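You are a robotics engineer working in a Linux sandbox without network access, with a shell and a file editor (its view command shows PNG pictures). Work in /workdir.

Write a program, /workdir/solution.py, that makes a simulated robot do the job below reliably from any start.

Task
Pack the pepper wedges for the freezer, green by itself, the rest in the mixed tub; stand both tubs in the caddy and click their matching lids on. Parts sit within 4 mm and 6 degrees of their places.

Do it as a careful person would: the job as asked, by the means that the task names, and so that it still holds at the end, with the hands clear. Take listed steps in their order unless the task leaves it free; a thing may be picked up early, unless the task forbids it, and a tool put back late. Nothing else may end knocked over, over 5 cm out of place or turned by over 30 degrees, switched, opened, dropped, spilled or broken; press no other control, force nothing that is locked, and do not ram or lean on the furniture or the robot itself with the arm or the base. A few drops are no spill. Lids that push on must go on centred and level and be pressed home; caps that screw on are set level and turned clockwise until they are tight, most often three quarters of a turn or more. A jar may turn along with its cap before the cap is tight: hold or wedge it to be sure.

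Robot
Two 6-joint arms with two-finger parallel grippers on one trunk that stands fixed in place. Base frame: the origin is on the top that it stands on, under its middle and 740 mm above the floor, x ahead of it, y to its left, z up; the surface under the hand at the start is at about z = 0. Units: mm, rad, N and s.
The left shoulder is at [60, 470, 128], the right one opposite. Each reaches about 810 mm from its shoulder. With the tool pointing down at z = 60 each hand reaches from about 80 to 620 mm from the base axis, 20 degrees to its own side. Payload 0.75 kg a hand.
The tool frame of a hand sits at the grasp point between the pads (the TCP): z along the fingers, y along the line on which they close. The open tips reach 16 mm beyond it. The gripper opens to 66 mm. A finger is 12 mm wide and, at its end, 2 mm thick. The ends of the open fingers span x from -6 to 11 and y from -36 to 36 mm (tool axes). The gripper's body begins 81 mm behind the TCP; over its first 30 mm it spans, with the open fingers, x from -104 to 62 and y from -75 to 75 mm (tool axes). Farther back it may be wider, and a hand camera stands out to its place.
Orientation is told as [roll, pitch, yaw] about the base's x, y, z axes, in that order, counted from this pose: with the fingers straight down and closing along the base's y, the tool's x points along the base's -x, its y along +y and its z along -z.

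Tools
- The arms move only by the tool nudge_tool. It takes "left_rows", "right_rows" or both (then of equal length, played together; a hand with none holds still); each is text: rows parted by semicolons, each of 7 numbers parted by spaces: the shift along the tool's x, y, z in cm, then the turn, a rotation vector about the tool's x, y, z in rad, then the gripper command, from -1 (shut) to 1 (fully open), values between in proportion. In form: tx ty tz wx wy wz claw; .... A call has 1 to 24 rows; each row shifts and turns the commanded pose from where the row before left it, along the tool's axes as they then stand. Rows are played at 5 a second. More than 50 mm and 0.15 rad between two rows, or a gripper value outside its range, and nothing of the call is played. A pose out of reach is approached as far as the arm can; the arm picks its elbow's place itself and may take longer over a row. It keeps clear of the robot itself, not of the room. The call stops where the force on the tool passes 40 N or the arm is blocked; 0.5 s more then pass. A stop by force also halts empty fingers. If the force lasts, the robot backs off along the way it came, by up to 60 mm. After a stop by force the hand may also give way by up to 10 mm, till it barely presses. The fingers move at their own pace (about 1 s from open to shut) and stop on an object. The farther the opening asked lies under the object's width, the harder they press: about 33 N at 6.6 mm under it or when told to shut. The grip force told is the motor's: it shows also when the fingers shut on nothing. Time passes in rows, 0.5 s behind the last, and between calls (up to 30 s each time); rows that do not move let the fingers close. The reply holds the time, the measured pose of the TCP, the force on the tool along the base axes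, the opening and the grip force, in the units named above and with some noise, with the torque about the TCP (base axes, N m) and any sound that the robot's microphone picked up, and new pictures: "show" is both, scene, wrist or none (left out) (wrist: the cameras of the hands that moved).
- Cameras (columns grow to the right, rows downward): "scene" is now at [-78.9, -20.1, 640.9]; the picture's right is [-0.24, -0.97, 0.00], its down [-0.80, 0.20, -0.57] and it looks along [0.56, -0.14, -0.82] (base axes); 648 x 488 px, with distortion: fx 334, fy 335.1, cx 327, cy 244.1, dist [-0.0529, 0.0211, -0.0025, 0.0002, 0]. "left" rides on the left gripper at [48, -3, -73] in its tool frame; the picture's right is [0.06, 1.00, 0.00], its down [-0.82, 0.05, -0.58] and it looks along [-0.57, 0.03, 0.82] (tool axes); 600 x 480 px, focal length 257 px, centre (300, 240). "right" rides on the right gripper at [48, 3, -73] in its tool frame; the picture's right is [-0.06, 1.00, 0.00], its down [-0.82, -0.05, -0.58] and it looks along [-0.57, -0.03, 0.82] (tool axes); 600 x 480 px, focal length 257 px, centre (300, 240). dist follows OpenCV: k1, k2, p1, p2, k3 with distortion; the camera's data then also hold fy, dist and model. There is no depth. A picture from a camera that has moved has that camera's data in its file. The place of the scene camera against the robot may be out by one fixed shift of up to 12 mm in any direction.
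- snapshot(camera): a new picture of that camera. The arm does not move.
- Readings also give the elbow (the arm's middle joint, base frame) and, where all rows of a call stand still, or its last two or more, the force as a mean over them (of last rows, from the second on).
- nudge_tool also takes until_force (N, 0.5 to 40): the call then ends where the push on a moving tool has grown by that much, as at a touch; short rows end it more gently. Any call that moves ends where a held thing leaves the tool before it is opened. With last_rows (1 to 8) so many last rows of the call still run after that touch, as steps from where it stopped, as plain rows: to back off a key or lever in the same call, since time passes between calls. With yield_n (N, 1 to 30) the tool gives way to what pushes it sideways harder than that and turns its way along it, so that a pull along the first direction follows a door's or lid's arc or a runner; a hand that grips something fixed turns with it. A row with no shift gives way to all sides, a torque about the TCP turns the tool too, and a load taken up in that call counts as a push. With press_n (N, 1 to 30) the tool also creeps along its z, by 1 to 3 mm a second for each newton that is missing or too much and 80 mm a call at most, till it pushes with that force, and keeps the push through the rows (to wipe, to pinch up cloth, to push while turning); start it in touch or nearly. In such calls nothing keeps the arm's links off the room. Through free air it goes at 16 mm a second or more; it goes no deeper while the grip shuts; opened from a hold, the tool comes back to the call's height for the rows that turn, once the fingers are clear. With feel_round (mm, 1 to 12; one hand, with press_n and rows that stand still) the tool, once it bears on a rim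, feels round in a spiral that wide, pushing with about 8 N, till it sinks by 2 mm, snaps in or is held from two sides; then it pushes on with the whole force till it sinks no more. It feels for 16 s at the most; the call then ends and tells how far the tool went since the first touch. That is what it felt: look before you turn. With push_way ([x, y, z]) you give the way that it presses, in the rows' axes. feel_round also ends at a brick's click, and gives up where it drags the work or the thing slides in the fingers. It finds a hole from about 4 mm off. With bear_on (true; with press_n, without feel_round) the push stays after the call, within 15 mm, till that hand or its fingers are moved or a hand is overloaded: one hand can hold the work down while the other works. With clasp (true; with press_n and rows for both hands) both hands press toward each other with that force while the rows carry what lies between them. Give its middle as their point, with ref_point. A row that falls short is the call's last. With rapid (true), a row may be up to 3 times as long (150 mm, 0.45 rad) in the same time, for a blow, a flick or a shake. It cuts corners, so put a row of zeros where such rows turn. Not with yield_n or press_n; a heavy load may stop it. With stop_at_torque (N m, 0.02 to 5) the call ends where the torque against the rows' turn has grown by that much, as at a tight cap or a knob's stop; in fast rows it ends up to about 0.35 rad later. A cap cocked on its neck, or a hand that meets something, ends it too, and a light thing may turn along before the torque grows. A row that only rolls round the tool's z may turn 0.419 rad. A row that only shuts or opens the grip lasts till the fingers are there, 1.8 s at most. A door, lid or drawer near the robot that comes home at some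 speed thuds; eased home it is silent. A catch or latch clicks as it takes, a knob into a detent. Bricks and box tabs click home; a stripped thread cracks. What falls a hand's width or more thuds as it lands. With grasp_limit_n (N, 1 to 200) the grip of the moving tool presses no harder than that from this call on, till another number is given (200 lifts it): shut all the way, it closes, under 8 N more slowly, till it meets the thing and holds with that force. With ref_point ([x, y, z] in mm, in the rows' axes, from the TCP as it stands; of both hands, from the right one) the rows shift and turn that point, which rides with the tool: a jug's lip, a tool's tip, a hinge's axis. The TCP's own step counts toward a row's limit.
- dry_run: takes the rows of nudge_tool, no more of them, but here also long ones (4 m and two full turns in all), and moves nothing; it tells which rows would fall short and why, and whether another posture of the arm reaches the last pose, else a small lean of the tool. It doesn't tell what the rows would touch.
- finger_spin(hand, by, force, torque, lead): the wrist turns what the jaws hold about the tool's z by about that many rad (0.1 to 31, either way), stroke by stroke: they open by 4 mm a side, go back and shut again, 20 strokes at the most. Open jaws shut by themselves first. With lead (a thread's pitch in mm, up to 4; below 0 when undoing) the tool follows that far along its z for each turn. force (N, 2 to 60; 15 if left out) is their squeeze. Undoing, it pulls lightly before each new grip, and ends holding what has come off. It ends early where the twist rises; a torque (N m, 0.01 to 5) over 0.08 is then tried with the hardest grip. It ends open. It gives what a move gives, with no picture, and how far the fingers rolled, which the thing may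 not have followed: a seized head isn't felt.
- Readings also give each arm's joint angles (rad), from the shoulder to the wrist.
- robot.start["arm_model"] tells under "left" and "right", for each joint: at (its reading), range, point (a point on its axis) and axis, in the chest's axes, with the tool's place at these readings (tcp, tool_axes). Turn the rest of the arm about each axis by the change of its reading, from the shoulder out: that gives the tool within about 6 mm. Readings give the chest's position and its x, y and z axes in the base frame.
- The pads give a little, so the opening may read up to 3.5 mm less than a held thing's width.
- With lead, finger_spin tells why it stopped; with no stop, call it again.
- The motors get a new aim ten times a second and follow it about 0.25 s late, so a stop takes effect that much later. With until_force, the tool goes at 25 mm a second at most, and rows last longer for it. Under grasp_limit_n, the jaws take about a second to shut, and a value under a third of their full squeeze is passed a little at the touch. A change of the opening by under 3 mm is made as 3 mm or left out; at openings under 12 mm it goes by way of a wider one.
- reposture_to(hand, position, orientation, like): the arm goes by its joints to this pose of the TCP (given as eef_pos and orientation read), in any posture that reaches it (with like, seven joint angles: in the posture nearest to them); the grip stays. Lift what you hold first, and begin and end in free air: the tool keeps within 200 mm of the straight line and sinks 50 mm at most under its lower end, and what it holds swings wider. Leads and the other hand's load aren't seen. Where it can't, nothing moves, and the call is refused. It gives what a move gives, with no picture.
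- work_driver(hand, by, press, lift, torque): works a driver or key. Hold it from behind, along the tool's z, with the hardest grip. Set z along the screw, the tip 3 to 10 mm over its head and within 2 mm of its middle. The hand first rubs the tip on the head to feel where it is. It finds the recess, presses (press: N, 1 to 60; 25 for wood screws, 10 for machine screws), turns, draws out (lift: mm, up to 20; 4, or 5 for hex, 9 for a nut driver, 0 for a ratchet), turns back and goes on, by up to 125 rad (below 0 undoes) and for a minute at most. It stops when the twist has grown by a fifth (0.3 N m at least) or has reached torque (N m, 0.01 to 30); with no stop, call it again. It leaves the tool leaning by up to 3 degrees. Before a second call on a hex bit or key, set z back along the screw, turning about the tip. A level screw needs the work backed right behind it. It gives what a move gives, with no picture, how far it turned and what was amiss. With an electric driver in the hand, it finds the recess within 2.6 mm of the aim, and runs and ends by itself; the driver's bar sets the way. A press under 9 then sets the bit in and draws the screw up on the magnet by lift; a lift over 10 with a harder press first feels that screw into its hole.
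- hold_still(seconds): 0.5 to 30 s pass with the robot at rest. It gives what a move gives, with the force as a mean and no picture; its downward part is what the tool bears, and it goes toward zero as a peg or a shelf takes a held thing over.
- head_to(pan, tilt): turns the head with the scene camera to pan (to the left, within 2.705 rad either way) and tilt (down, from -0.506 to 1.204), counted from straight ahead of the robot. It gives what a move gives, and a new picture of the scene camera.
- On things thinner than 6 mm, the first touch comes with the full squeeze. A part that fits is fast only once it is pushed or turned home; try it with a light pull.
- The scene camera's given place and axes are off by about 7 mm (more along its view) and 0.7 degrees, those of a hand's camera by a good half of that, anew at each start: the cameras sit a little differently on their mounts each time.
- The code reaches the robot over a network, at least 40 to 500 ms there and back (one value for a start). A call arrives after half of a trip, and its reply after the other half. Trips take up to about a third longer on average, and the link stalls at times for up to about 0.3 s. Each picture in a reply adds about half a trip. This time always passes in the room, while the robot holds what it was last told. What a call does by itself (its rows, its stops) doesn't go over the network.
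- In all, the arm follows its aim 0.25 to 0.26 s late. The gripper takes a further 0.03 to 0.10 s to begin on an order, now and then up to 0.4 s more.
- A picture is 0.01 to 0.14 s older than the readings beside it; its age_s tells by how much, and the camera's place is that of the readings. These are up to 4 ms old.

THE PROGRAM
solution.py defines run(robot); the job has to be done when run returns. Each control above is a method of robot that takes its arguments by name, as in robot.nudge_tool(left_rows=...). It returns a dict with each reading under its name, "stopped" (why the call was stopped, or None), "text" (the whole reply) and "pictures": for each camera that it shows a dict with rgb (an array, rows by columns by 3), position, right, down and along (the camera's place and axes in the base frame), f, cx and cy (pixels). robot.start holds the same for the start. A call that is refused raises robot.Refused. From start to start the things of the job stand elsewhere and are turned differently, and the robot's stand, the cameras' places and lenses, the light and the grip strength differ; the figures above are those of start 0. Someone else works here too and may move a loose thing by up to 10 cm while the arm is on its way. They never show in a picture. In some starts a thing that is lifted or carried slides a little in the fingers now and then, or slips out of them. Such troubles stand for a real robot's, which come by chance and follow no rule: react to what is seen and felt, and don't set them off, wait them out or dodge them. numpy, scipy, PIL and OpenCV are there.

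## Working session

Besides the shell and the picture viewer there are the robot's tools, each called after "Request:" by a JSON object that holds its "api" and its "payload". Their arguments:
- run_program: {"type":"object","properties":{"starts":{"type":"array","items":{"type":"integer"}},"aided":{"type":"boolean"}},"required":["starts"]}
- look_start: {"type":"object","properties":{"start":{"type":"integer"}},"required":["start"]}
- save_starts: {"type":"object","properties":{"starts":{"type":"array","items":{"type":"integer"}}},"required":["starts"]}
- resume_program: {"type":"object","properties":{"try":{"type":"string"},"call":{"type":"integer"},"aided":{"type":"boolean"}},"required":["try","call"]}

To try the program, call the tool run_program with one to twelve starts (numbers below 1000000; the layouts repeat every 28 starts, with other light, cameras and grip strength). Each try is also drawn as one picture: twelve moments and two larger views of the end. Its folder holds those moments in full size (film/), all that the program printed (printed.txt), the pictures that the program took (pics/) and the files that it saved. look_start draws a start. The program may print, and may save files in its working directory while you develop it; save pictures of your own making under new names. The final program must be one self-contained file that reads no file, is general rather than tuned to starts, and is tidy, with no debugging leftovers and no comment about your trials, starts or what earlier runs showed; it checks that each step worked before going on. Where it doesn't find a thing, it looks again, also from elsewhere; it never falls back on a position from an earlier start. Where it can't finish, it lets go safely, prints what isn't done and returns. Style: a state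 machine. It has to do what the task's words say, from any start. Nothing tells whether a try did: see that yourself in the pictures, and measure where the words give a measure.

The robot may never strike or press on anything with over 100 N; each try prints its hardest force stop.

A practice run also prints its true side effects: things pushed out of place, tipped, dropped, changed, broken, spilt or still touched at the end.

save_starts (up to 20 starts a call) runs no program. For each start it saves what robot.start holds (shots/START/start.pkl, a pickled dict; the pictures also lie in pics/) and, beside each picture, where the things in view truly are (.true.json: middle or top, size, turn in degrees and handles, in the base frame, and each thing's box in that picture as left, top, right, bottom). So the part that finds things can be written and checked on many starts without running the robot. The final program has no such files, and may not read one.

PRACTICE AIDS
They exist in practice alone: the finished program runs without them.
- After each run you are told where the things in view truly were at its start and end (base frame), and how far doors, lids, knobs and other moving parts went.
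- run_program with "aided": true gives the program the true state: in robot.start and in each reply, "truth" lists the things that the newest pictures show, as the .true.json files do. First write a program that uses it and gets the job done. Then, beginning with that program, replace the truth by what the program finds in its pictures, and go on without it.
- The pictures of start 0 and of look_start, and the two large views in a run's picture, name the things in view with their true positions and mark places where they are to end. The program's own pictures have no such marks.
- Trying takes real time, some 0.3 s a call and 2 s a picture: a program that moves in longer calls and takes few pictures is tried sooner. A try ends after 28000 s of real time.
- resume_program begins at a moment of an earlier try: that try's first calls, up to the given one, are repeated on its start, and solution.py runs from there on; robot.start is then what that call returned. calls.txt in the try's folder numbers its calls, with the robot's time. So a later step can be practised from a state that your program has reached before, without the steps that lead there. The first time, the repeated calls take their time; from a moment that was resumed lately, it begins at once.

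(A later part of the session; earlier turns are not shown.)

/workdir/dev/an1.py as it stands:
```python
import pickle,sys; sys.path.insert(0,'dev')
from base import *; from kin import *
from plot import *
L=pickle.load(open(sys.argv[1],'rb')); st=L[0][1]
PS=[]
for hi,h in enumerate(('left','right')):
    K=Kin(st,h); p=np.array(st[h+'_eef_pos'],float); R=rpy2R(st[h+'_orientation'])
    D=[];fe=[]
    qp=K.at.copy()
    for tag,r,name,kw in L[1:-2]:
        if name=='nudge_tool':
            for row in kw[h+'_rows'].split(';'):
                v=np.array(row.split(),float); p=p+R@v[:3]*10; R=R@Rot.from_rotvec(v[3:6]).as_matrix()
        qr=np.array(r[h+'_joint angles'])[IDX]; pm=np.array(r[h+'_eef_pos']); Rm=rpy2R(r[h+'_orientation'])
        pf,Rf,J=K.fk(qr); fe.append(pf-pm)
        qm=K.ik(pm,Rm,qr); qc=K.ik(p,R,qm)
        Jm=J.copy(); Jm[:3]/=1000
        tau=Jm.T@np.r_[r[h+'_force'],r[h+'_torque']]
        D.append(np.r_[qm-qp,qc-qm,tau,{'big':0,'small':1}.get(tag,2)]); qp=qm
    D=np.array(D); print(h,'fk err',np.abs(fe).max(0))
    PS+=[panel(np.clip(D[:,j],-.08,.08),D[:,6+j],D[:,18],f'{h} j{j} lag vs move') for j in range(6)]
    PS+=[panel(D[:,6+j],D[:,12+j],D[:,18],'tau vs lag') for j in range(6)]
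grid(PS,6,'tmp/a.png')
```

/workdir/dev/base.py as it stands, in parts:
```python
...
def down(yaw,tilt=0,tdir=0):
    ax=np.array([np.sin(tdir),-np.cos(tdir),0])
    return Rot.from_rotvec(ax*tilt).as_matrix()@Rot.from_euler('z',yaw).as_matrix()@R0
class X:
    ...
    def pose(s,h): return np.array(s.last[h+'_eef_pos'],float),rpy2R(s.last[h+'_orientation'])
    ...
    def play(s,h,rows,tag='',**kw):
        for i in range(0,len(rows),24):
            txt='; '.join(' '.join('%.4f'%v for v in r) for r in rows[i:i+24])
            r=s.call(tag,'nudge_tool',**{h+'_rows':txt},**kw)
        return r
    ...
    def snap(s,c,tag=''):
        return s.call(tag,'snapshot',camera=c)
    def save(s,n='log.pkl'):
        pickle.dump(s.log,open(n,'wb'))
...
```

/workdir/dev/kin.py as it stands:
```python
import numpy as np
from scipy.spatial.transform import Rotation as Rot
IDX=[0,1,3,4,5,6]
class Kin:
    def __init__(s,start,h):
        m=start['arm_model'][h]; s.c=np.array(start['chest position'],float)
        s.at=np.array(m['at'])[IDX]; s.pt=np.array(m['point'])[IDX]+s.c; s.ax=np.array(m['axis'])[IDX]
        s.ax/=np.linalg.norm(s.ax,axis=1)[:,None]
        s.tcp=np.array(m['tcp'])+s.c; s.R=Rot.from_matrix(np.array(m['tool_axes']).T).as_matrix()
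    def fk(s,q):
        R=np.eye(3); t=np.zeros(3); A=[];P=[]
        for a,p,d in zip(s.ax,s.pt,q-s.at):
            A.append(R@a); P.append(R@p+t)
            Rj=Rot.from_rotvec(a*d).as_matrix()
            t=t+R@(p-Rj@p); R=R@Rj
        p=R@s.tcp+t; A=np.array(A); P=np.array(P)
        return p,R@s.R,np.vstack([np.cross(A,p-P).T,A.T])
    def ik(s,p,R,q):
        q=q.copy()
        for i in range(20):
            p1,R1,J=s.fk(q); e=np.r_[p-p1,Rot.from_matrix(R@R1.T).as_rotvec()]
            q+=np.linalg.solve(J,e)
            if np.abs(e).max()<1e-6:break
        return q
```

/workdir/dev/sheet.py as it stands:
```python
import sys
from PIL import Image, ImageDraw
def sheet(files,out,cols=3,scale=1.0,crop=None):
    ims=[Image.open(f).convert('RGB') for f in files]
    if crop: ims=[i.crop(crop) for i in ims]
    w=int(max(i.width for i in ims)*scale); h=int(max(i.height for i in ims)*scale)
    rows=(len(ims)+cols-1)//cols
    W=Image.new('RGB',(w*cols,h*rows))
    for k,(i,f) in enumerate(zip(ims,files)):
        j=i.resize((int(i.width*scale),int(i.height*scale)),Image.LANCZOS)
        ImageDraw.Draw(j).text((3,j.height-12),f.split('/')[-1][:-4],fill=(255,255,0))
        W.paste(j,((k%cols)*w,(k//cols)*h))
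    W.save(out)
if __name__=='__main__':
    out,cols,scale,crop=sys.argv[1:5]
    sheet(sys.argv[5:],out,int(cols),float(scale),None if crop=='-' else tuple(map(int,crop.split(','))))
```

View /workdir/tmp/a.png

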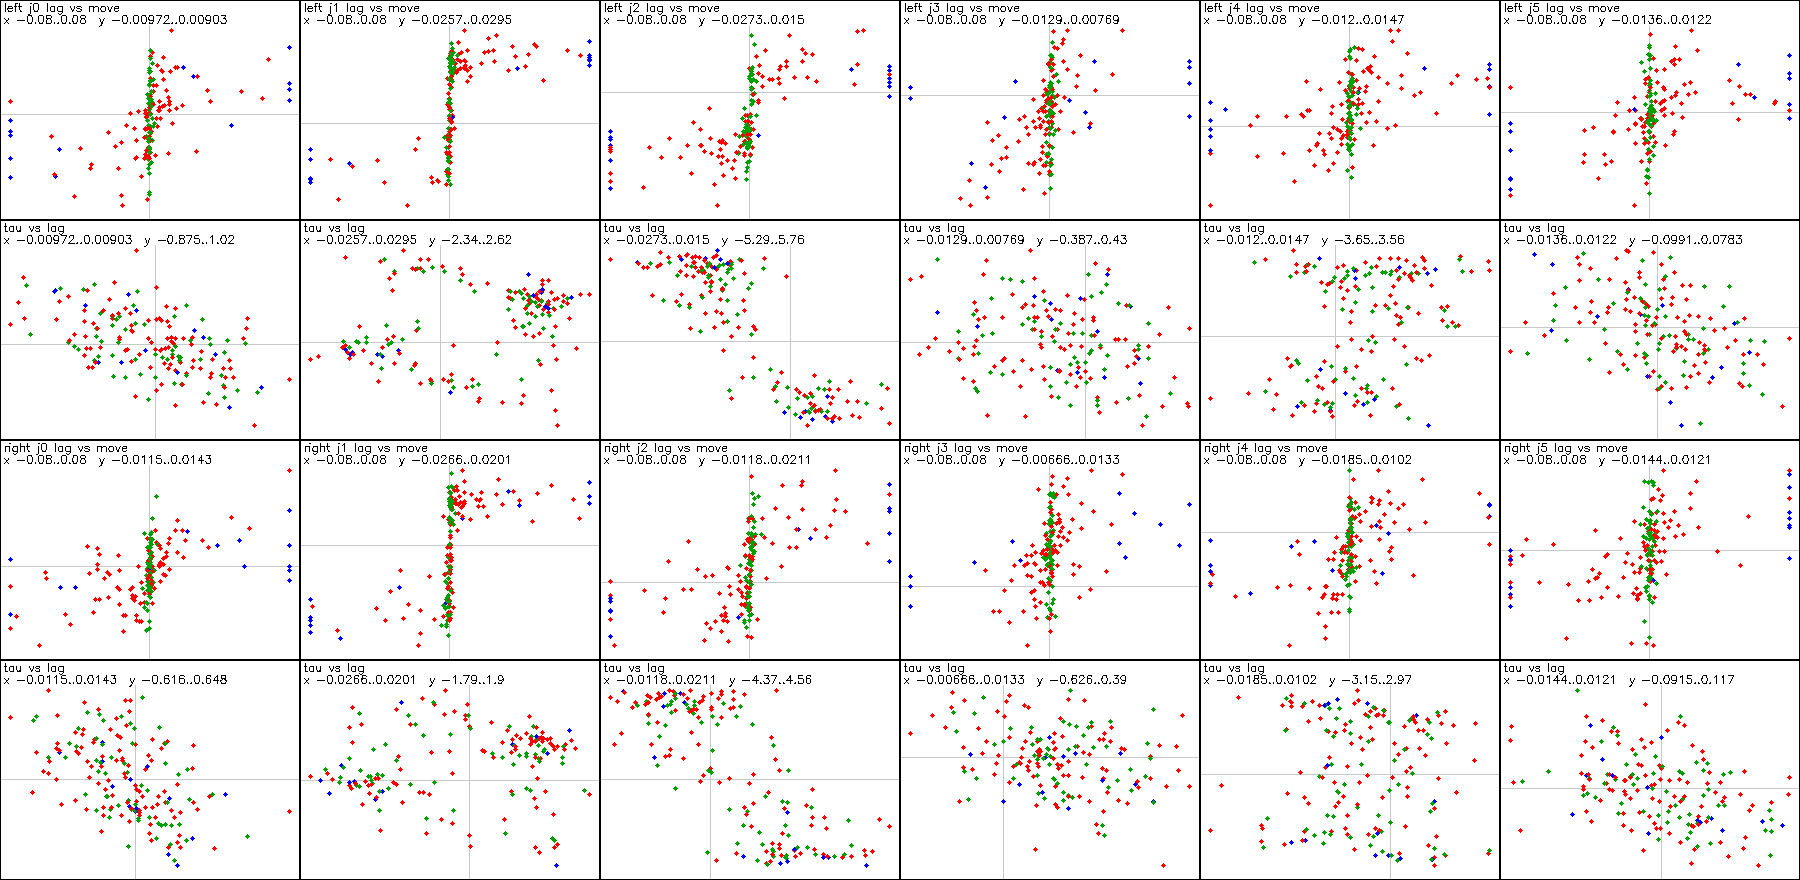

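```bash
cd /workdir; cat >> dev/an1.py <<'EOF'
np.set_printoptions(linewidth=200,suppress=True,precision=1)
for i in range(14,60): print(int(D[i,18]),np.round(D[i,:6]*1000,1),np.round(D[i,6:12]*1000,1),np.round(D[i,12:18],2))
for j in range(6):
    for sg in (1,-1):
        m=(D[:,j]*sg>0.006)
        print(j,sg,m.sum(),'lag %.1f +- %.1f'%(D[m,6+j].mean()*1000,D[m,6+j].std()*1000))
EOF
python3 dev/an1.py runs/005_start0/log.pkl
```

```text
left fk err [0.80390167 0.68536947 0.8320295 ]
right fk err [0.83150242 0.56510447 0.71996211]
2 [ 0.9 -2.4  2.4 -1.  -1.9  1.3] [  2.1 -16.8  11.4   1.   -6.8  -8. ] [-0.3  0.1 -3.5 -0.  -2.   0.1]
2 [-0.2 -2.3  2.6  0.3 -0.3 -2.3] [  2.4 -14.6   8.8   0.7  -6.5  -5.7] [-0.3  0.1 -2.4 -0.1 -1.4  0.1]
1 [  0.4  -0.9   1.2   0.6 -23.2  -5.8] [-2.9  6.9  6.8  2.7 -9.3 -3.4] [-0.3 -0.2 -0.7 -0.2  0.1 -0. ]
2 [ 0.7 -0.2  0.4 -1.  -2.   1. ] [-3.6  7.2  6.4  3.7 -7.3 -4.4] [-0.2 -0.3 -0.9 -0.1 -0.1  0. ]
1 [-5.1  0.2 -0.5  0.8  0.3 -5.4] [-2.3  5.5  1.3  1.5 -4.7 -6.6] [0.4 0.8 3.2 0.3 1.5 0.1]
1 [-23.3   0.5  22.5   4.3 -30.2 -35.2] [-1.2 -7.6  6.6  2.5 -1.5 -4.7] [ 0.2 -0.2 -3.7  0.  -1.9 -0. ]
1 [-30.    0.6  -0.2   0.4   3.3   8. ] [ 2.7 10.8 -1.2 -5.1  4.9 12. ] [ 0.3 -0.4 -0.1  0.2 -0.1 -0. ]
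2 [ 0.4  1.3 -1.3 -1.5  2.6  2.2] [ 2.3  9.6  0.1 -3.6  2.3  9.8] [ 0.4 -0.2  0.3  0.3  0.1 -0.1]
1 [-18.3  57.9 -77.7  32.5  27.7   0.8] [  1.6  16.  -11.8   1.8   3.8   5.5] [ 0.3  0.7  4.2 -0.1  1.9 -0.1]
1 [-35.6   0.8  -1.8  16.8   2.1 -24.1] [ 3.  12.6 -3.1 -1.2  8.6 -0.7] [ 0.3 -0.2  1.1  0.1  0.5  0. ]
1 [124.1 -26.6   0.3 -32.3  43.4 136.1] [ 14.3 -19.5   4.   -2.8   1.5  12.1] [-0.2  0.8 -1.4 -0.1 -1.8  0. ]
2 [ 3.9 -3.4 -0.4 -0.3  1.5  1.9] [ 10.4 -16.1   4.3  -2.5  -0.   10.2] [-0.4  0.6 -1.7 -0.2 -1.7 -0. ]
0 [130.6 -29.1  -6.6 -43.3 141.4 326.9] [ -0.5 -11.3  -6.6   2.8   4.5   5.7] [-0.2  1.6  1.1 -0.2 -0.9 -0.1]
2 [ 1.8 -1.2 -0.3 -1.5  0.3  3.2] [ -2.3 -10.1  -6.3   4.3   4.3   2.6] [-0.2  1.4  0.7 -0.2 -1.  -0. ]
2 [ 0.4 -2.4 -2.2  1.4  0.2 -2. ] [-2.7 -7.7 -4.1  3.   4.1  4.6] [-0.1  0.9 -0.5 -0.2 -1.3 -0.1]
1 [-63.3 -33.9  37.7   6.2 -34.  -47.8] [-11.5 -12.2   9.9   6.3  -8.8 -13.3] [ 0.5 -0.1 -3.6  0.2 -2.  -0.1]
2 [-2.2 -2.4  2.6  0.  -0.2 -0.2] [ -9.4  -9.8   7.3   6.3  -8.7 -13.2] [ 0.4 -0.1 -3.6  0.2 -1.9  0. ]
1 [-18.8   1.5   0.9   4.2  -4.2 -28.9] [ -3.1 -12.7   8.1   3.9  -4.6  -3.6] [ 0.1 -0.  -3.5 -0.  -1.9  0. ]
1 [ 15.7  -3.2 -12.5 -14.9  22.1   2.4] [  6.9  -7.9 -11.3  -2.9   6.7   3.9] [-0.1  1.7  1.8  0.1 -0.6  0. ]
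1 [-59.1 -28.    9.5  10.1  16.1 -88.1] [-1.7 -6.7  0.7  5.3 10.  -2.2] [ 0.3 -0.3 -4.1  0.1 -2.8 -0. ]
2 [-1.3 -0.9  1.   0.1 -0.1 -1.3] [-0.4 -5.8 -0.4  5.2 10.2 -0.9] [ 0.4 -0.1 -3.7  0.2 -2.6 -0. ]
1 [-24.4 -11.8  18.3  -0.2   0.  -25.2] [-0.8 -8.3  3.  -3.6  3.8 -1. ] [ 0.4 -0.3 -3.8  0.4 -2.5  0.1]
1 [ 6.1  0.3  0.3 -8.5  0.6  9.2] [-2.2  2.5 -4.8  2.5  2.1 -3.6] [-0.2  0.6  1.5 -0.1  0.3 -0. ]
1 [  2.2   4.  -15.  -10.7   8.8   4.5] [-0.5 14.7 -7.3  1.2  3.4  1.9] [-0.3  0.7  3.9 -0.   1.6  0. ]
2 [ 1.1 -0.8 -0.  -1.3 -0.8  1.4] [-1.6 15.5 -7.3  2.5  4.2  0.6] [-0.2  0.5  3.2 -0.   1.3 -0. ]
0 [ 230.   367.5 -213.2   39.5  -99.3  545.1] [  0.   16.6 -10.3  10.7  -5.4   3.4] [-0.2  1.   4.5 -0.3  2.7 -0. ]
2 [-0.   0.9 -1.7  0.   0.8 -0. ] [ 0.  15.7 -8.6 10.7 -6.2  3.4] [-0.2  0.7  3.8 -0.3  2.3 -0.1]
1 [ 0.9  8.5 -1.5  0.8 -8.8  2.7] [ -2.7  17.1 -10.2  11.7  -3.3  -7.1] [-0.1  0.8  4.4 -0.2  2.6 -0. ]
2 [ 0.3  1.6 -2.9  1.4  0.8 -0.2] [-3.  15.5 -7.3 10.3 -4.1 -6.9] [0.3 0.3 2.9 0.1 1.9 0. ]
1 [ -3.4 -23.9  26.5  10.1  16.5  -7.2] [ -5.2 -15.7   6.5  12.4   4.5  -7.4] [ 0.2  0.  -4.3  0.1 -3.1 -0. ]
1 [  9.1 -16.9  54.7  23.9 -41.6  -9.5] [ -1.3 -23.6  13.3  13.3  -9.1  -6.6] [-0.3  0.1 -3.8 -0.2 -2.3 -0. ]
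1 [ -0.1  -3.9   4.3 -14.6  -4.8  -2.5] [-0.9  7.8 -7.   2.4 -2.9 -0.1] [0.  0.9 1.8 0.1 0.9 0. ]
2 [-0.1  1.2 -2.4 -0.   1.2 -0.1] [-0.7  6.6 -4.6  2.4 -4.1  0.1] [0.1 1.1 3.4 0.1 1.4 0. ]
1 [ 15.9  17.9 -24.7 -13.6   1.4  19.3] [ 2.1 14.  -7.7  3.6  2.6  2.4] [-0.1  0.7  3.8 -0.   1.8  0. ]
1 [  1.5   0.5 -19.7  -6.4  34.1   1.8] [ -5.5   3.6  -7.4  11.1   0.4 -14.4] [-0.1  1.2  3.3  0.1  1.1  0.1]
1 [ 56.6  -1.1  43.6 -36.9 -83.3  82.2] [ 5.7 -2.8  8.5  1.8 -8.4  7.8] [-0.2 -0.9 -2.8 -0.1 -1.   0. ]
2 [ 0.7 -0.1  2.7 -1.5 -5.   3.4] [ 5.  -2.7  5.8  3.3 -3.4  4.3] [-0.1 -0.6 -2.7 -0.  -1.1  0. ]
0 [-228.1 -110.9   27.9   48.2   21.9 -272.8] [ -7.  -21.4   9.8   8.4  -0.2  -8.5] [ 0.2  0.3 -3.6  0.  -2.8 -0. ]
2 [-1.6 -1.4  0.7  1.9  1.8 -2.2] [ -5.4 -20.    9.2   6.4  -2.1  -6.3] [ 0.2  0.5 -2.9  0.1 -2.5 -0. ]
1 [ 2.7  0.1 -0.5 -3.2  1.   3.9] [-3.1 -9.8 -0.   7.2 -5.8 -1.9] [-0.4  1.2  0.6 -0.1 -0.3  0. ]
2 [-0.8 -0.8  0.2  1.2 -1.1 -1.3] [-2.3 -9.  -0.3  6.  -4.7 -0.6] [-0.3  1.2  0.4 -0.  -0.3  0. ]
1 [ 7.7  1.  -0.9  5.4  6.1 23. ] [  1.3 -12.2  -4.8   7.4   1.8   6.3] [ 0.2  1.5  1.2 -0.1 -0.4 -0.1]
1 [33.6 -1.7  1.1 -5.5 -3.2 56.5] [ 2.8 -4.6 11.9  1.9 -3.4  5.1] [-0.2 -0.8 -2.4 -0.  -1.  -0. ]
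1 [ -0.8  -8.7  26.8   5.1 -12.2   0.4] [ -3.7 -19.7  10.    7.7  -4.5  -0.7] [ 0.3 -0.2 -4.   0.1 -2.1 -0. ]
2 [-0.4 -0.9  1.2  0.  -0.3 -0.4] [ -3.3 -18.9   8.8   7.7  -4.1  -0.3] [ 0.5 -0.1 -4.   0.2 -2.2 -0. ]
1 [ 5.6 -1.4  0.7  0.2 -0.3  4.5] [  0.1  -0.7 -10.5   9.6   3.6   2.8] [-0.1  1.4  2.3 -0.2  0.7 -0. ]
0 1 32 lag 2.9 +- 3.4
0 -1 42 lag -3.6 +- 3.5
1 1 35 lag 12.0 +- 3.1
1 -1 20 lag -18.0 +- 5.3
2 1 32 lag 11.3 +- 4.8
2 -1 39 lag -3.8 +- 4.6
3 1 29 lag 6.6 +- 3.8
3 -1 31 lag 0.9 +- 3.4
4 1 37 lag 1.4 +- 4.5
4 -1 35 lag -8.4 +- 4.4
5 1 31 lag 4.6 +- 4.1
5 -1 43 lag -4.1 +- 3.8
```

```bash
cd /workdir
cat dev/kin.py dev/base.py > dev/base2.py; cat >> dev/base2.py <<'EOF'
DB=np.array([3.5,17,9,3.5,5,4.5])/1000
class Y(X):
    def __init__(s,robot):
        X.__init__(s,robot); s.K={h:Kin(robot.start,h) for h in('left','right')}; s.lag={h:np.zeros(6) for h in s.K}
    def q(s,h):
        p,R=s.pose(h); return s.K[h].ik(p,R,np.array(s.last[h+'_joint angles'])[IDX])
    def step(s,h,p,R,tag='',step=40,pad=0,**kw):
        K=s.K[h]; q=s.q(h); lag=s.lag[h]; p=np.array(p,float)
        pc,Rc,_=K.fk(q+lag)
        p0,Ra=s.pose(h); rv=Rot.from_matrix(Ra.T@R).as_rotvec()
        n=max(1,int(np.ceil(np.linalg.norm(p-p0)/step)),int(np.ceil(np.linalg.norm(rv)/0.1)))
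        rows=[]; qp=q; l=lag.copy()
        for i in range(1,n+1):
            qi=K.ik(p0+(p-p0)*i/n,Ra@Rot.from_rotvec(rv*i/n).as_matrix(),qp)
            w=np.clip(np.abs(qi-qp)/0.003,0,1); l=l*(1-w)+w*np.sign(qi-qp)*DB; qp=qi
            pn,Rn,_=K.fk(qi+l); d=Rc.T@(pn-pc); r=Rot.from_matrix(Rc.T@Rn).as_rotvec()
            m=max(1,int(np.ceil(np.linalg.norm(d)/49)),int(np.ceil(np.linalg.norm(r)/0.148)))
            for k in range(m): rows.append(list(Rot.from_rotvec(-r*k/m).apply(d)/m/10)+list(r/m)+[s.grip[h]])
            pc,Rc=pn,Rn
        rows+=[[0]*6+[s.grip[h]]]*pad
        r=s.play(h,rows,tag,**kw); q1=s.q(h)
        s.lag[h]=np.clip(qp+l-q1,-DB,DB)
        return r
    def go(s,h,p,R,tag='',step=40,tol=1.5,n=4,**kw):
        es=[]
        for i in range(n):
            r=s.step(h,p,R,tag,step,**kw); p1,R1=s.pose(h); e=np.linalg.norm(p1-p); a=np.degrees(Rot.from_matrix(R1@R.T).magnitude())
            es.append('%.1f/%.1f'%(e,a))
            if r['stopped'] or (e<tol and a<tol*.6): break
        print(tag,h,'t',r['t'],'tgt',np.round(p),es,'F',r[h+'_force'],'w',r[h+'_gripper_width'],r['stopped'])
        return r
    def jaw(s,h,w,tag='',**kw):
        s.grip[h]=w/33-1; r=s.play(h,[[0]*6+[s.grip[h]]]*2,tag,**kw)
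        print(tag,'jaw',r[h+'_gripper_width'],r[h+'_gripper_force'],r['stopped']); return r
def truth(r,n): return [a for a in r['truth'] if n in a['name']]
def show(r,n):
    for a in truth(r,n): print('   ',a['name'],a['centre'],a['yaw'],a['tilt'],a['foot_top_z'])
EOF
cat dev/base2.py > solution.py; cat >> solution.py <<'EOF'
def run(robot):
    x=Y(robot); S=robot.start
    c=np.array(truth(S,'mixed pepper tub')[0]['centre'],float)
    x.go('left',[200,250,200],down(0),'park',n=1)
    x.jaw('right',36)
    R=Rot.from_euler('x',np.radians(8)).as_matrix()@down(0)
    g=np.array([c[0],c[1]-47,48])
    x.go('right',g+[0,-6,60],R,'above'); x.snap('right','above')
    x.go('right',g,R,'at',step=15); x.snap('right','at')
    x.jaw('right',0); r=x.snap('right','gripped'); show(r,'mixed')
    x.go('right',g+[0,0,60],R,'lift',step=15); r=x.snap('right','lifted'); show(r,'mixed')
    x.go('right',[300,-150,170],R,'show'); r=x.snap('right','show'); show(r,'mixed')
    for tl,z in ((60,175),(85,150),(40,220)):
        x.go('left',[300,30,z],down(-np.pi/2,np.radians(tl),-np.pi/2),'side',n=2); r=x.snap('left','side'); show(r,'mixed')
    x.go('right',g+[0,0,60],R,'back'); x.go('right',g+[0,0,0],R,'back',step=15); x.jaw('right',36); x.go('right',g+[0,-6,70],R,'back')
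    l=truth(S,'tub lid')[0]; c=np.array(l['centre'],float); yaw=(np.radians(l['yaw'])+np.pi/2)%np.pi-np.pi/2
    R=down(yaw)
    x.go('right',[c[0],c[1],110],R,'lid'); x.go('right',[c[0],c[1],60],R,'lid'); x.snap('right','lid')
    x.go('right',[c[0],c[1],30],R,'lid',step=10); x.snap('right','lid')
    x.jaw('right',0); r=x.snap('right','gripped'); show(r,'lid')
    x.go('right',[c[0],c[1],120],R,'lid'); r=x.snap('right','lifted'); show(r,'lid')
    x.go('right',[300,-100,170],down(0),'show'); r=x.snap('right','show'); show(r,'lid')
    for tl,z in ((60,175),(85,170),(95,140)):
        x.go('left',[300,30,z],down(-np.pi/2,np.radians(tl),-np.pi/2),'side',n=2); r=x.snap('left','side'); show(r,'lid')
    x.go('right',[300,-100,170],down(0,np.radians(50),np.pi/2),'show'); r=x.snap('left','under')
    x.go('right',[c[0],c[1],120],R,'lid'); x.go('right',[c[0],c[1],30],R,'lid',step=10); x.jaw('right',40); x.go('right',[c[0],c[1],150],R,'lid')
    cc=truth(S,'caddy')[0]['centre']
    for tl,z,dy in ((50,90,60),(30,90,20)):
        x.go('left',[cc[0],cc[1]+dy+40,z+30],down(-np.pi/2,np.radians(tl),-np.pi/2),'caddy',n=2); r=x.snap('left','caddy')
    x.save()
EOF
```

```text
(no output)
```

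Request:
{"api": "run_program", "payload": {"starts": [0], "aided": true}}

```text
start 0: the program ran to its end; ended at 74 s after 75 calls; force stops 0; side effects: none; picture: runs/006_start0/film.png
truly, at the start (base frame, mm): freezer caddy middle [166.0, -111.0, 11.0], turned 180.0 degrees; green pepper tub middle [156.0, -266.0, 27.0], turned 61.0 degrees; mixed pepper tub middle [327.0, -264.0, 27.0], turned -104.0 degrees; green pepper wedge middle [204.0, 3.0, 12.0], turned -147.0 degrees; green pepper wedge middle [309.0, 240.0, 8.0], turned -129.0 degrees; green pepper wedge middle [392.0, 49.0, 18.0], turned -97.0 degrees; red pepper wedge middle [156.0, 138.0, 8.0], turned 143.0 degrees; orange pepper wedge middle [254.0, 31.0, 18.0], turned -43.0 degrees; yellow pepper wedge middle [401.0, 95.0, 18.0], turned 5.0 degrees; tub lid middle [437.0, -400.0, 13.0], turned -174.0 degrees; tub lid middle [235.0, -458.0, 13.0], turned -26.0 degrees; small white chopping board middle [313.0, 80.0, 5.0], turned -78.0 degrees; leaflet middle [572.0, -102.0, 133.0], turned -92.0 degrees; rice ball middle [393.0, 329.0, 23.0], turned 50.0 degrees; rice ball middle [323.0, 339.0, 23.0], turned -20.0 degrees; rice ball middle [253.0, 329.0, 23.0], turned -90.0 degrees
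truly, at the end (base frame, mm): freezer caddy middle [166.0, -111.0, 11.0], turned 180.0 degrees; green pepper tub middle [156.0, -266.0, 27.0], turned 61.0 degrees; mixed pepper tub middle [258.0, -304.0, 27.0], turned -108.0 degrees; green pepper wedge middle [392.0, 49.0, 18.0], turned -97.0 degrees; red pepper wedge middle [156.0, 138.0, 8.0], turned 143.0 degrees; tub lid middle [436.0, -400.0, 13.0], turned -172.0 degrees; tub lid middle [235.0, -458.0, 13.0], turned -26.0 degrees; small white chopping board middle [313.0, 80.0, 5.0], turned -78.0 degrees; leaflet middle [572.0, -102.0, 133.0], turned -92.0 degrees; rice ball middle [253.0, 329.0, 23.0], turned -90.0 degrees; oblong plate middle [323.0, 334.0, 6.0], turned -90.0 degrees
ft t 26.2 tgt [300  30 220] ['3.8/0.4', '1.1/0.4'] F [-8.8, 12.1, -6.2] w 66.0 None
    mixed pepper tub [258.0, -304.0, 27.0] -108.0 0 [0.0, 54.0]
back right t 29.4 tgt [ 327. -311.  108.] ['3.1/0.5', '1.8/0.3', '1.2/0.2'] F [-8.9, -5.0, -3.1] w 0.0 None
back right t 32.4 tgt [ 327. -311.   48.] ['3.4/0.5', '5.8/0.7', '0.7/0.5'] F [-0.7, 0.3, -10.0] w 0.0 None
 jaw 36.0 0.0 None
back right t 34.8 tgt [ 327. -317.  118.] ['1.3/0.6'] F [1.8, 2.2, -8.5] w 36.0 None
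lid right t 36.1 tgt [ 437. -400.  110.] ['0.8/0.5'] F [-12.6, -2.5, -3.4] w 36.0 None
lid right t 37.1 tgt [ 437. -400.   60.] ['1.1/0.6'] F [1.3, -0.3, 5.4] w 36.0 None
lid right t 40.2 tgt [ 437. -400.   30.] ['3.0/0.3', '3.1/0.4', '1.1/0.2'] F [-1.2, 0.9, -9.1] w 36.0 None
 jaw 12.0 33.1 None
    tub lid [437.0, -400.0, 13.0] -173.0 0 [0.0, 27.0]
    tub lid [235.0, -458.0, 13.0] -26.0 0 [0.0, 26.0]
lid right t 43.8 tgt [ 437. -400.  120.] ['2.6/0.1', '1.1/0.1'] F [0.8, 0.4, -8.2] w 12.0 None
    tub lid [437.0, -401.0, 105.0] -173.0 1 [91.0, 118.0]
    tub lid [235.0, -458.0, 13.0] -26.0 0 [0.0, 26.0]
show right t 47.0 tgt [ 300 -100  170] ['3.9/1.1', '1.2/0.4'] F [-9.6, -12.3, -3.2] w 12.0 None
    tub lid [300.0, -97.0, 153.0] -179.0 2 [138.0, 168.0]
    tub lid [235.0, -458.0, 13.0] -26.0 0 [0.0, 26.0]
side left t 49.5 tgt [300  30 175] ['1.8/0.5', '0.8/0.3'] F [-4.4, 1.6, 3.2] w 66.0 None
    tub lid [300.0, -96.0, 153.0] -179.0 2 [139.0, 168.0]
    tub lid [235.0, -458.0, 13.0] -26.0 0 [0.0, 26.0]
side left t 52.0 tgt [300  30 170] ['2.1/0.4', '1.3/0.3'] F [-0.1, -1.8, -0.6] w 66.0 None
    tub lid [300.0, -96.0, 154.0] -179.0 2 [139.0, 168.0]
    tub lid [235.0, -458.0, 13.0] -26.0 0 [0.0, 26.0]
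side left t 53.9 tgt [300  30 140] ['2.0/0.2', '1.3/0.4'] F [-1.9, 3.6, -7.6] w 66.0 None
    tub lid [301.0, -95.0, 154.0] -179.0 2 [139.0, 168.0]
    tub lid [235.0, -458.0, 13.0] -26.0 0 [0.0, 26.0]
show right t 56.4 tgt [ 300 -100  170] ['1.2/0.4'] F [11.2, 10.2, -0.3] w 12.0 None
lid right t 60.5 tgt [ 437. -400.  120.] ['5.5/1.5', '4.0/0.6', '1.1/0.1'] F [13.5, 2.4, -2.5] w 11.8 None
lid right t 64.6 tgt [ 437. -400.   30.] ['4.9/0.1', '1.6/0.5', '0.5/0.2'] F [-12.7, -1.9, 7.1] w 12.0 None
 jaw 39.8 0.1 None
lid right t 68.2 tgt [ 437. -400.  150.] ['4.5/0.3', '0.8/0.0'] F [0.8, -0.1, -8.1] w 39.8 None
caddy left t 71.3 tgt [166. -11. 120.] ['6.7/0.6', '2.6/0.7'] F [-1.6, -0.8, -7.2] w 66.0 None
caddy left t 73.6 tgt [166. -51. 120.] ['2.0/0.4', '1.9/0.5'] F [-4.3, 15.7, -2.5] w 66.0 None
```

```bash
cd /workdir; head -14 runs/006_start0/printed.txt; P=runs/006_start0/pics; ls $P/*.png | tr '\n' ' ' | sed "s#$P/##g"; python3 dev/sheet.py tmp/a.png 4 0.8 - $(ls $P/*.png | tail -n +4 | sed -n '1p;2p;9,20p')
```

```text
park left t 2.0 tgt [200 250 200] ['3.7/0.6'] F [7.2, -8.0, 5.4] w 66.0 None
 jaw 36.0 0.0 None
above right t 6.5 tgt [ 327. -317.  108.] ['2.9/0.2', '1.8/0.2', '1.4/0.1'] F [-5.2, -4.5, -4.8] w 36.0 None
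at right t 8.8 tgt [ 327. -311.   48.] ['2.2/0.3', '0.9/0.2'] F [2.4, 1.2, 5.1] w 36.0 None
 jaw 0.0 26.1 None
    mixed pepper tub [258.0, -304.0, 27.0] -108.0 0 [0.0, 54.0]
lift right t 13.7 tgt [ 327. -311.  108.] ['1.7/0.4', '3.0/0.4', '1.1/0.2'] F [0.0, -0.3, 4.5] w 0.0 None
    mixed pepper tub [258.0, -304.0, 27.0] -108.0 0 [0.0, 54.0]
show right t 16.1 tgt [ 300 -150  170] ['6.0/0.9', '1.0/0.2'] F [-9.6, -9.5, -4.5] w 0.0 None
    mixed pepper tub [258.0, -304.0, 27.0] -108.0 0 [0.0, 54.0]
side left t 21.4 tgt [300  30 175] ['2.9/0.3', '3.0/0.5'] F [5.0, -6.8, 2.4] w 66.0 None
    mixed pepper tub [258.0, -304.0, 27.0] -108.0 0 [0.0, 54.0]
side left t 23.1 tgt [300  30 150] ['1.2/0.5'] F [1.5, -2.6, 5.8] w 66.0 None
    mixed pepper tub [258.0, -304.0, 27.0] -108.0 0 [0.0, 54.0]
000_left.png 000_right.png 000_scene.png 007_right.png 010_right.png 012_right.png 017_right.png 020_right.png 024_left.png 026_left.png 030_left.png 043_right.png 047_right.png 049_right.png 053_right.png 056_right.png 060_left.png 063_left.png 067_left.png 069_left.png 084_left.png 087_left.png 
```

View /workdir/tmp/a.png

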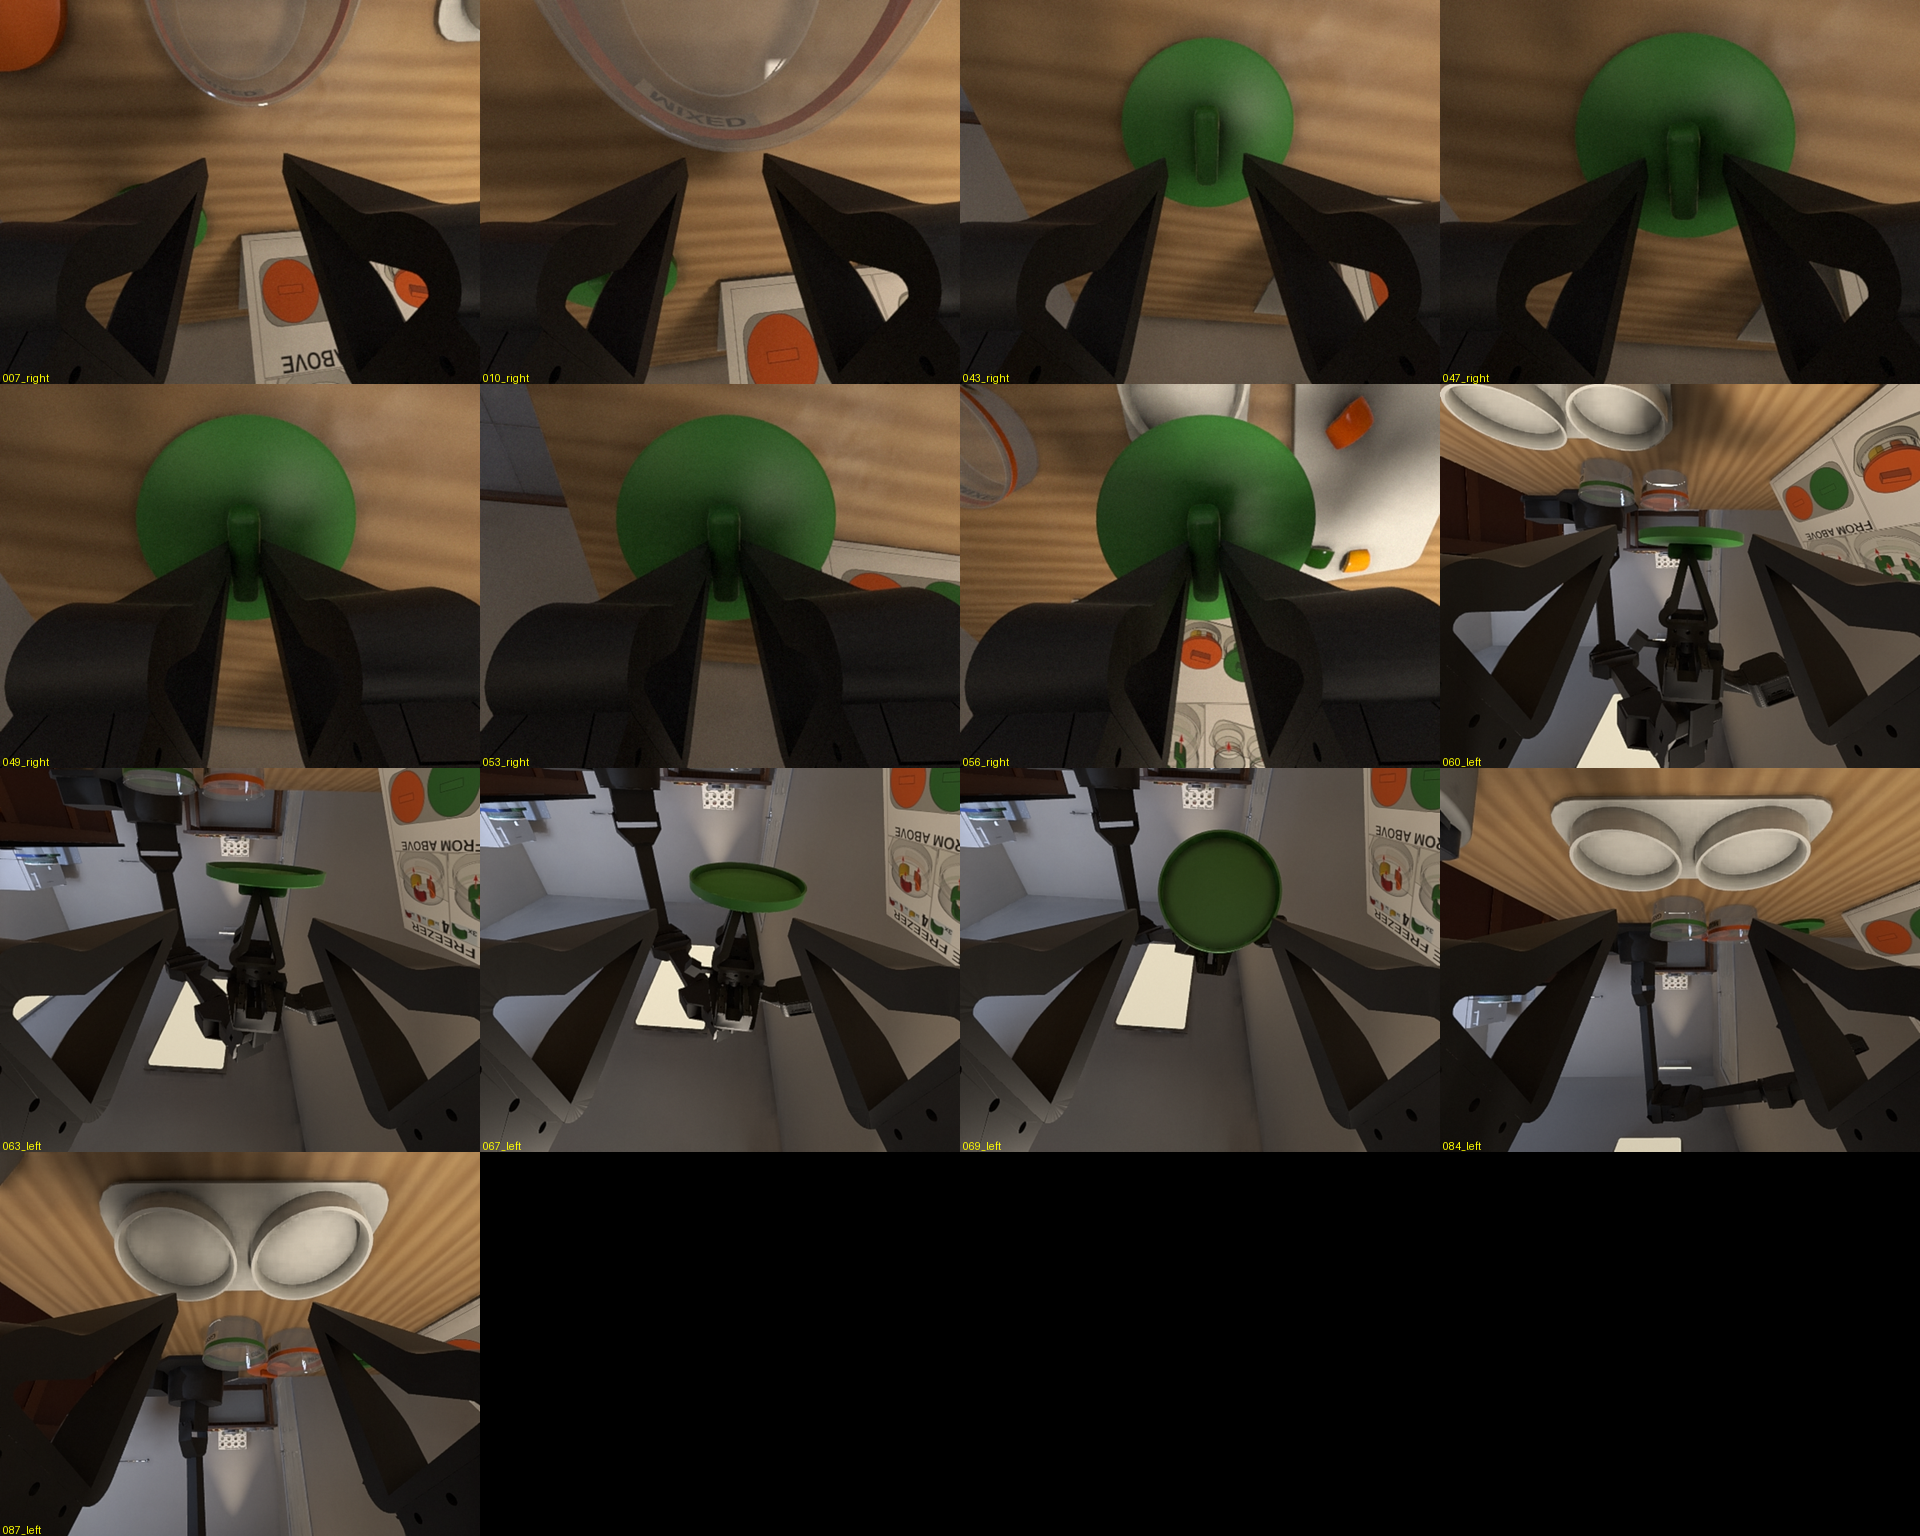

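```bash
cd /workdir; python3 -c "
from PIL import Image
P='runs/006_start0/pics/'
L=[('060_left',(150,90,400,240)),('069_left',(230,65,420,240)),('087_left',(110,20,500,300)),('056_right',(0,0,130,170)),('067_left',(240,100,440,220)),('010_right',(150,50,450,210))]
W=Image.new('RGB',(1950,1100))
for k,(n,b) in enumerate(L):
    i=Image.open(P+n+'.png').crop(b); s=min(650/i.width,550/i.height); W.paste(i.resize((int(i.width*s),int(i.height*s)),Image.BICUBIC),((k%3)*650,(k//3)*550))
W.save('tmp/a.png')"
```

```text
(no output)
```

View /workdir/tmp/a.png

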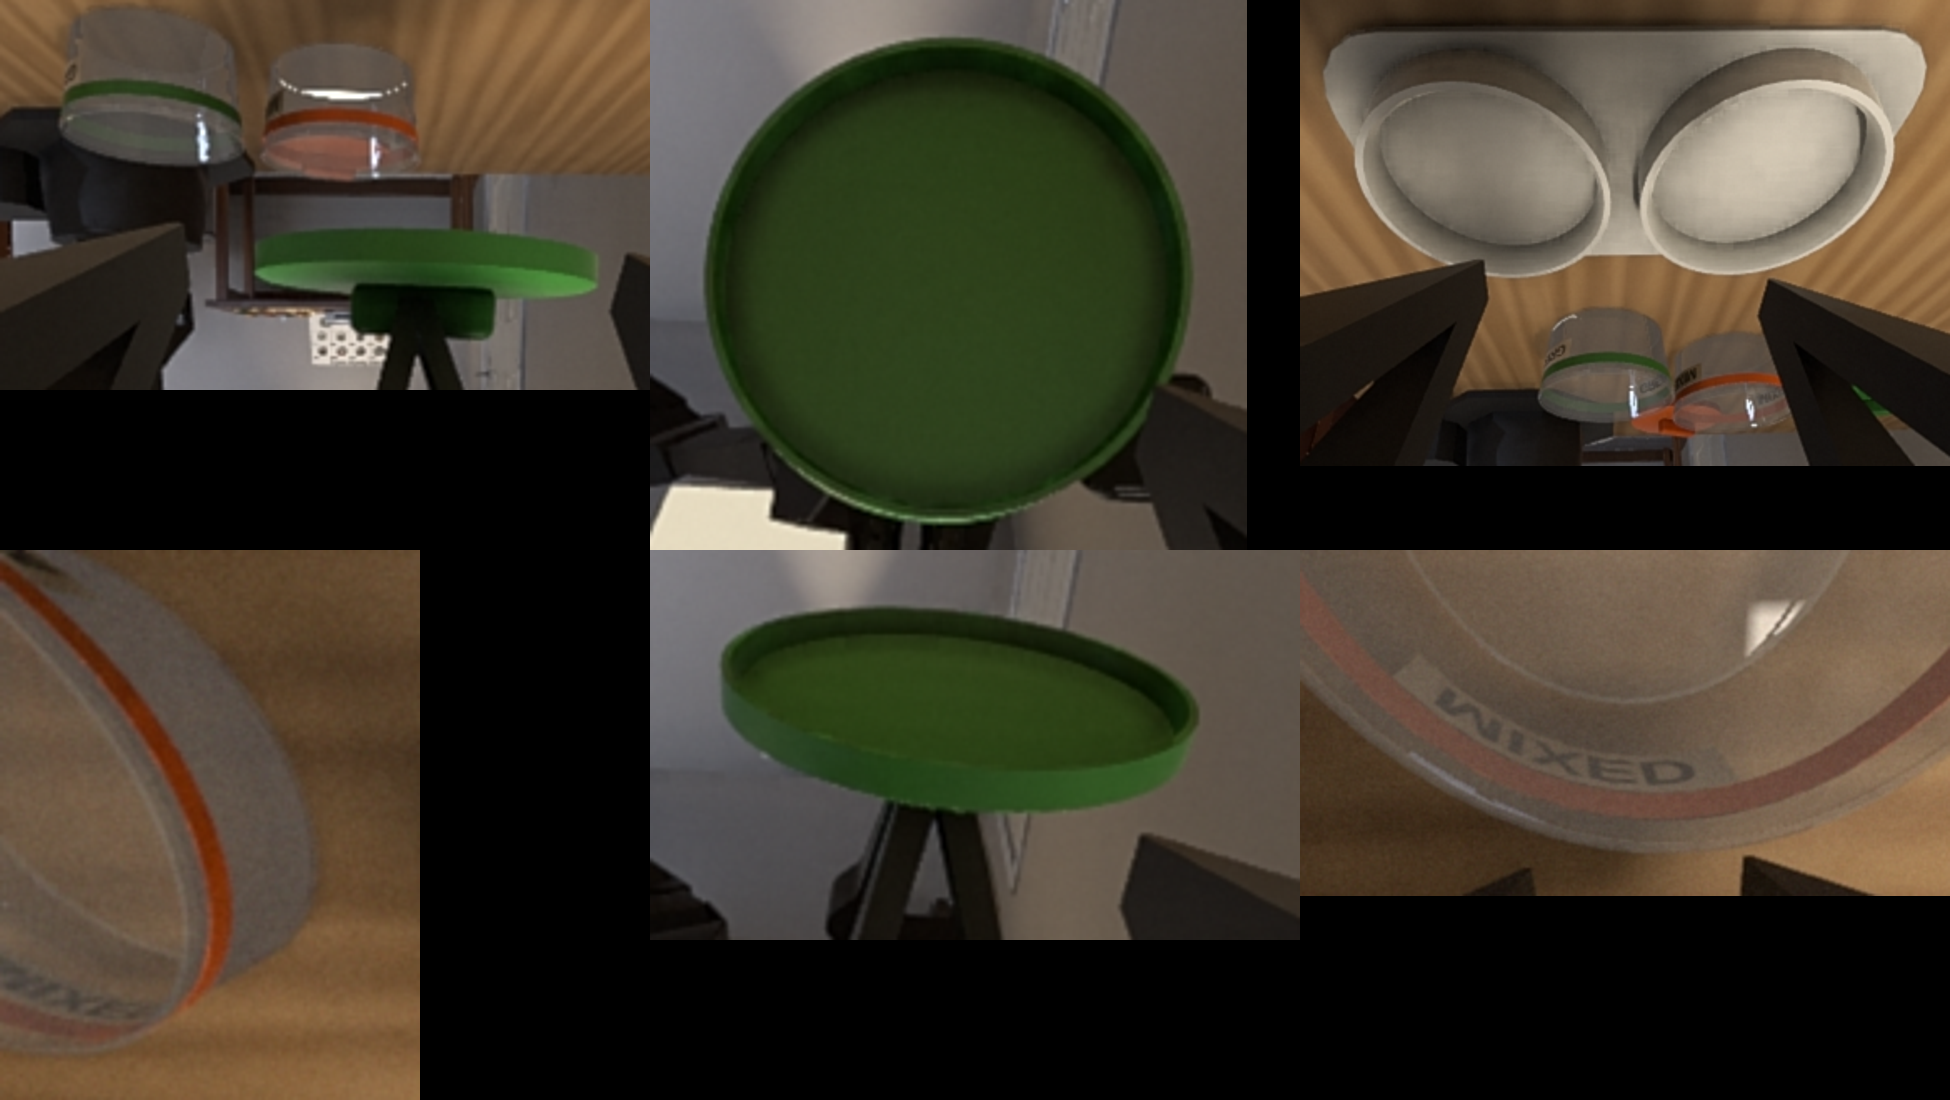

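```bash
cd /workdir
cat dev/base2.py > solution.py; cat >> solution.py <<'EOF'
def one(r,n,near=None):
    t=truth(r,n)
    if near is not None: t.sort(key=lambda a:np.linalg.norm(np.array(a['centre'][:2])-near[:2]))
    return t[0]
def cen(a): return np.array(a['centre'],float)
def run(robot):
    x=Y(robot); S=robot.start
    c=cen(one(S,'mixed pepper tub'))
    x.go('left',[200,250,200],down(0),'park',n=1)
    x.jaw('right',36)
    R=Rot.from_euler('x',np.radians(8)).as_matrix()@down(0)
    for i in range(2):
        g=np.array([c[0],c[1]-47,48])
        x.go('right',g+[0,-6,60],R,'above'); r=x.snap('right','above'); c=cen(one(r,'mixed'))
    x.go('right',g,R,'at',step=15); x.snap('right','at')
    x.jaw('right',0); r=x.snap('right','gripped'); show(r,'mixed')
    x.go('right',g+[0,0,60],R,'lift',step=15); r=x.snap('right','lifted'); show(r,'mixed')
    x.go('right',[300,-150,170],R,'show'); r=x.snap('right','show'); show(r,'mixed')
    x.go('left',[300,50,175],down(-np.pi/2,np.radians(60),-np.pi/2),'side',n=2); r=x.snap('left','side'); show(r,'mixed')
    x.go('left',[200,250,200],down(0),'park',n=1)
    cd=one(S,'caddy'); a=np.radians(cd['yaw']); well=cen(cd)-57*np.array([np.cos(a),np.sin(a),0])
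    p=np.array([well[0],well[1]-47,90])
    for i in range(2):
        x.go('right',p,R,'over'); r=x.snap('right','over'); show(r,'mixed'); p[:2]+=(well-cen(one(r,'mixed')))[:2]
    x.go('right',p-[0,0,25],R,'in',step=8)
    r=x.step('right',p-[0,0,55],R,'down',step=4,until_force=4); print(r['text']); r=x.snap('right','down'); show(r,'mixed')
    x.jaw('right',20); r=x.snap('right','down'); show(r,'mixed')
    x.go('right',p+[0,-6,40],R,'up',n=1); r=x.snap('right','up'); show(r,'mixed'); show(r,'caddy'); tub=cen(one(r,'mixed'))
    x.jaw('right',40)
    l=one(S,'tub lid',np.array([235,-458])); 
    for i in range(2):
        c=cen(l); yaw=(np.radians(l['yaw'])+np.pi/2)%np.pi-np.pi/2; R=down(yaw)
        x.go('right',[c[0],c[1],130],R,'lid',n=1); x.go('right',[c[0],c[1],60],R,'lid'); r=x.snap('right','lid'); l=one(r,'tub lid',c)
    x.go('right',[c[0],c[1],30],R,'lid',step=10)
    x.jaw('right',0)
    x.go('right',[c[0],c[1],120],R,'lid',n=1)
    p=np.array([tub[0],tub[1],100]); R=down(0)
    for i in range(2):
        x.go('right',p,R,'over'); r=x.snap('right','over'); l=one(r,'tub lid',p); print(l); p[:2]+=(tub-cen(l))[:2]
    x.go('right',p,R,'over',tol=.8); r=x.snap('right','over'); print(one(r,'tub lid',p))
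    r=x.step('right',p-[0,0,35],R,'down',step=3,until_force=4); print(r['text']); r=x.snap('right','down');  print(one(r,'tub lid',p))
    for f in (5,10,15,20,28):
        r=x.play('right',[[0]*6+[-1]]*12,'press',press_n=f); print(f,r['right_eef_pos'],r['right_force'],r['stopped'],[(k,v) for k,v in r.items() if not k.startswith(('left','right','chest','head','text','truth','pict'))]); r=x.snap('right','down');  print(one(r,'tub lid',p))
    x.jaw('right',40); x.go('right',p+[0,0,50],R,'up'); r=x.snap('right','up'); show(r,'tub'); show(r,'caddy')
    x.save()
EOF
```

```text
(no output)
```

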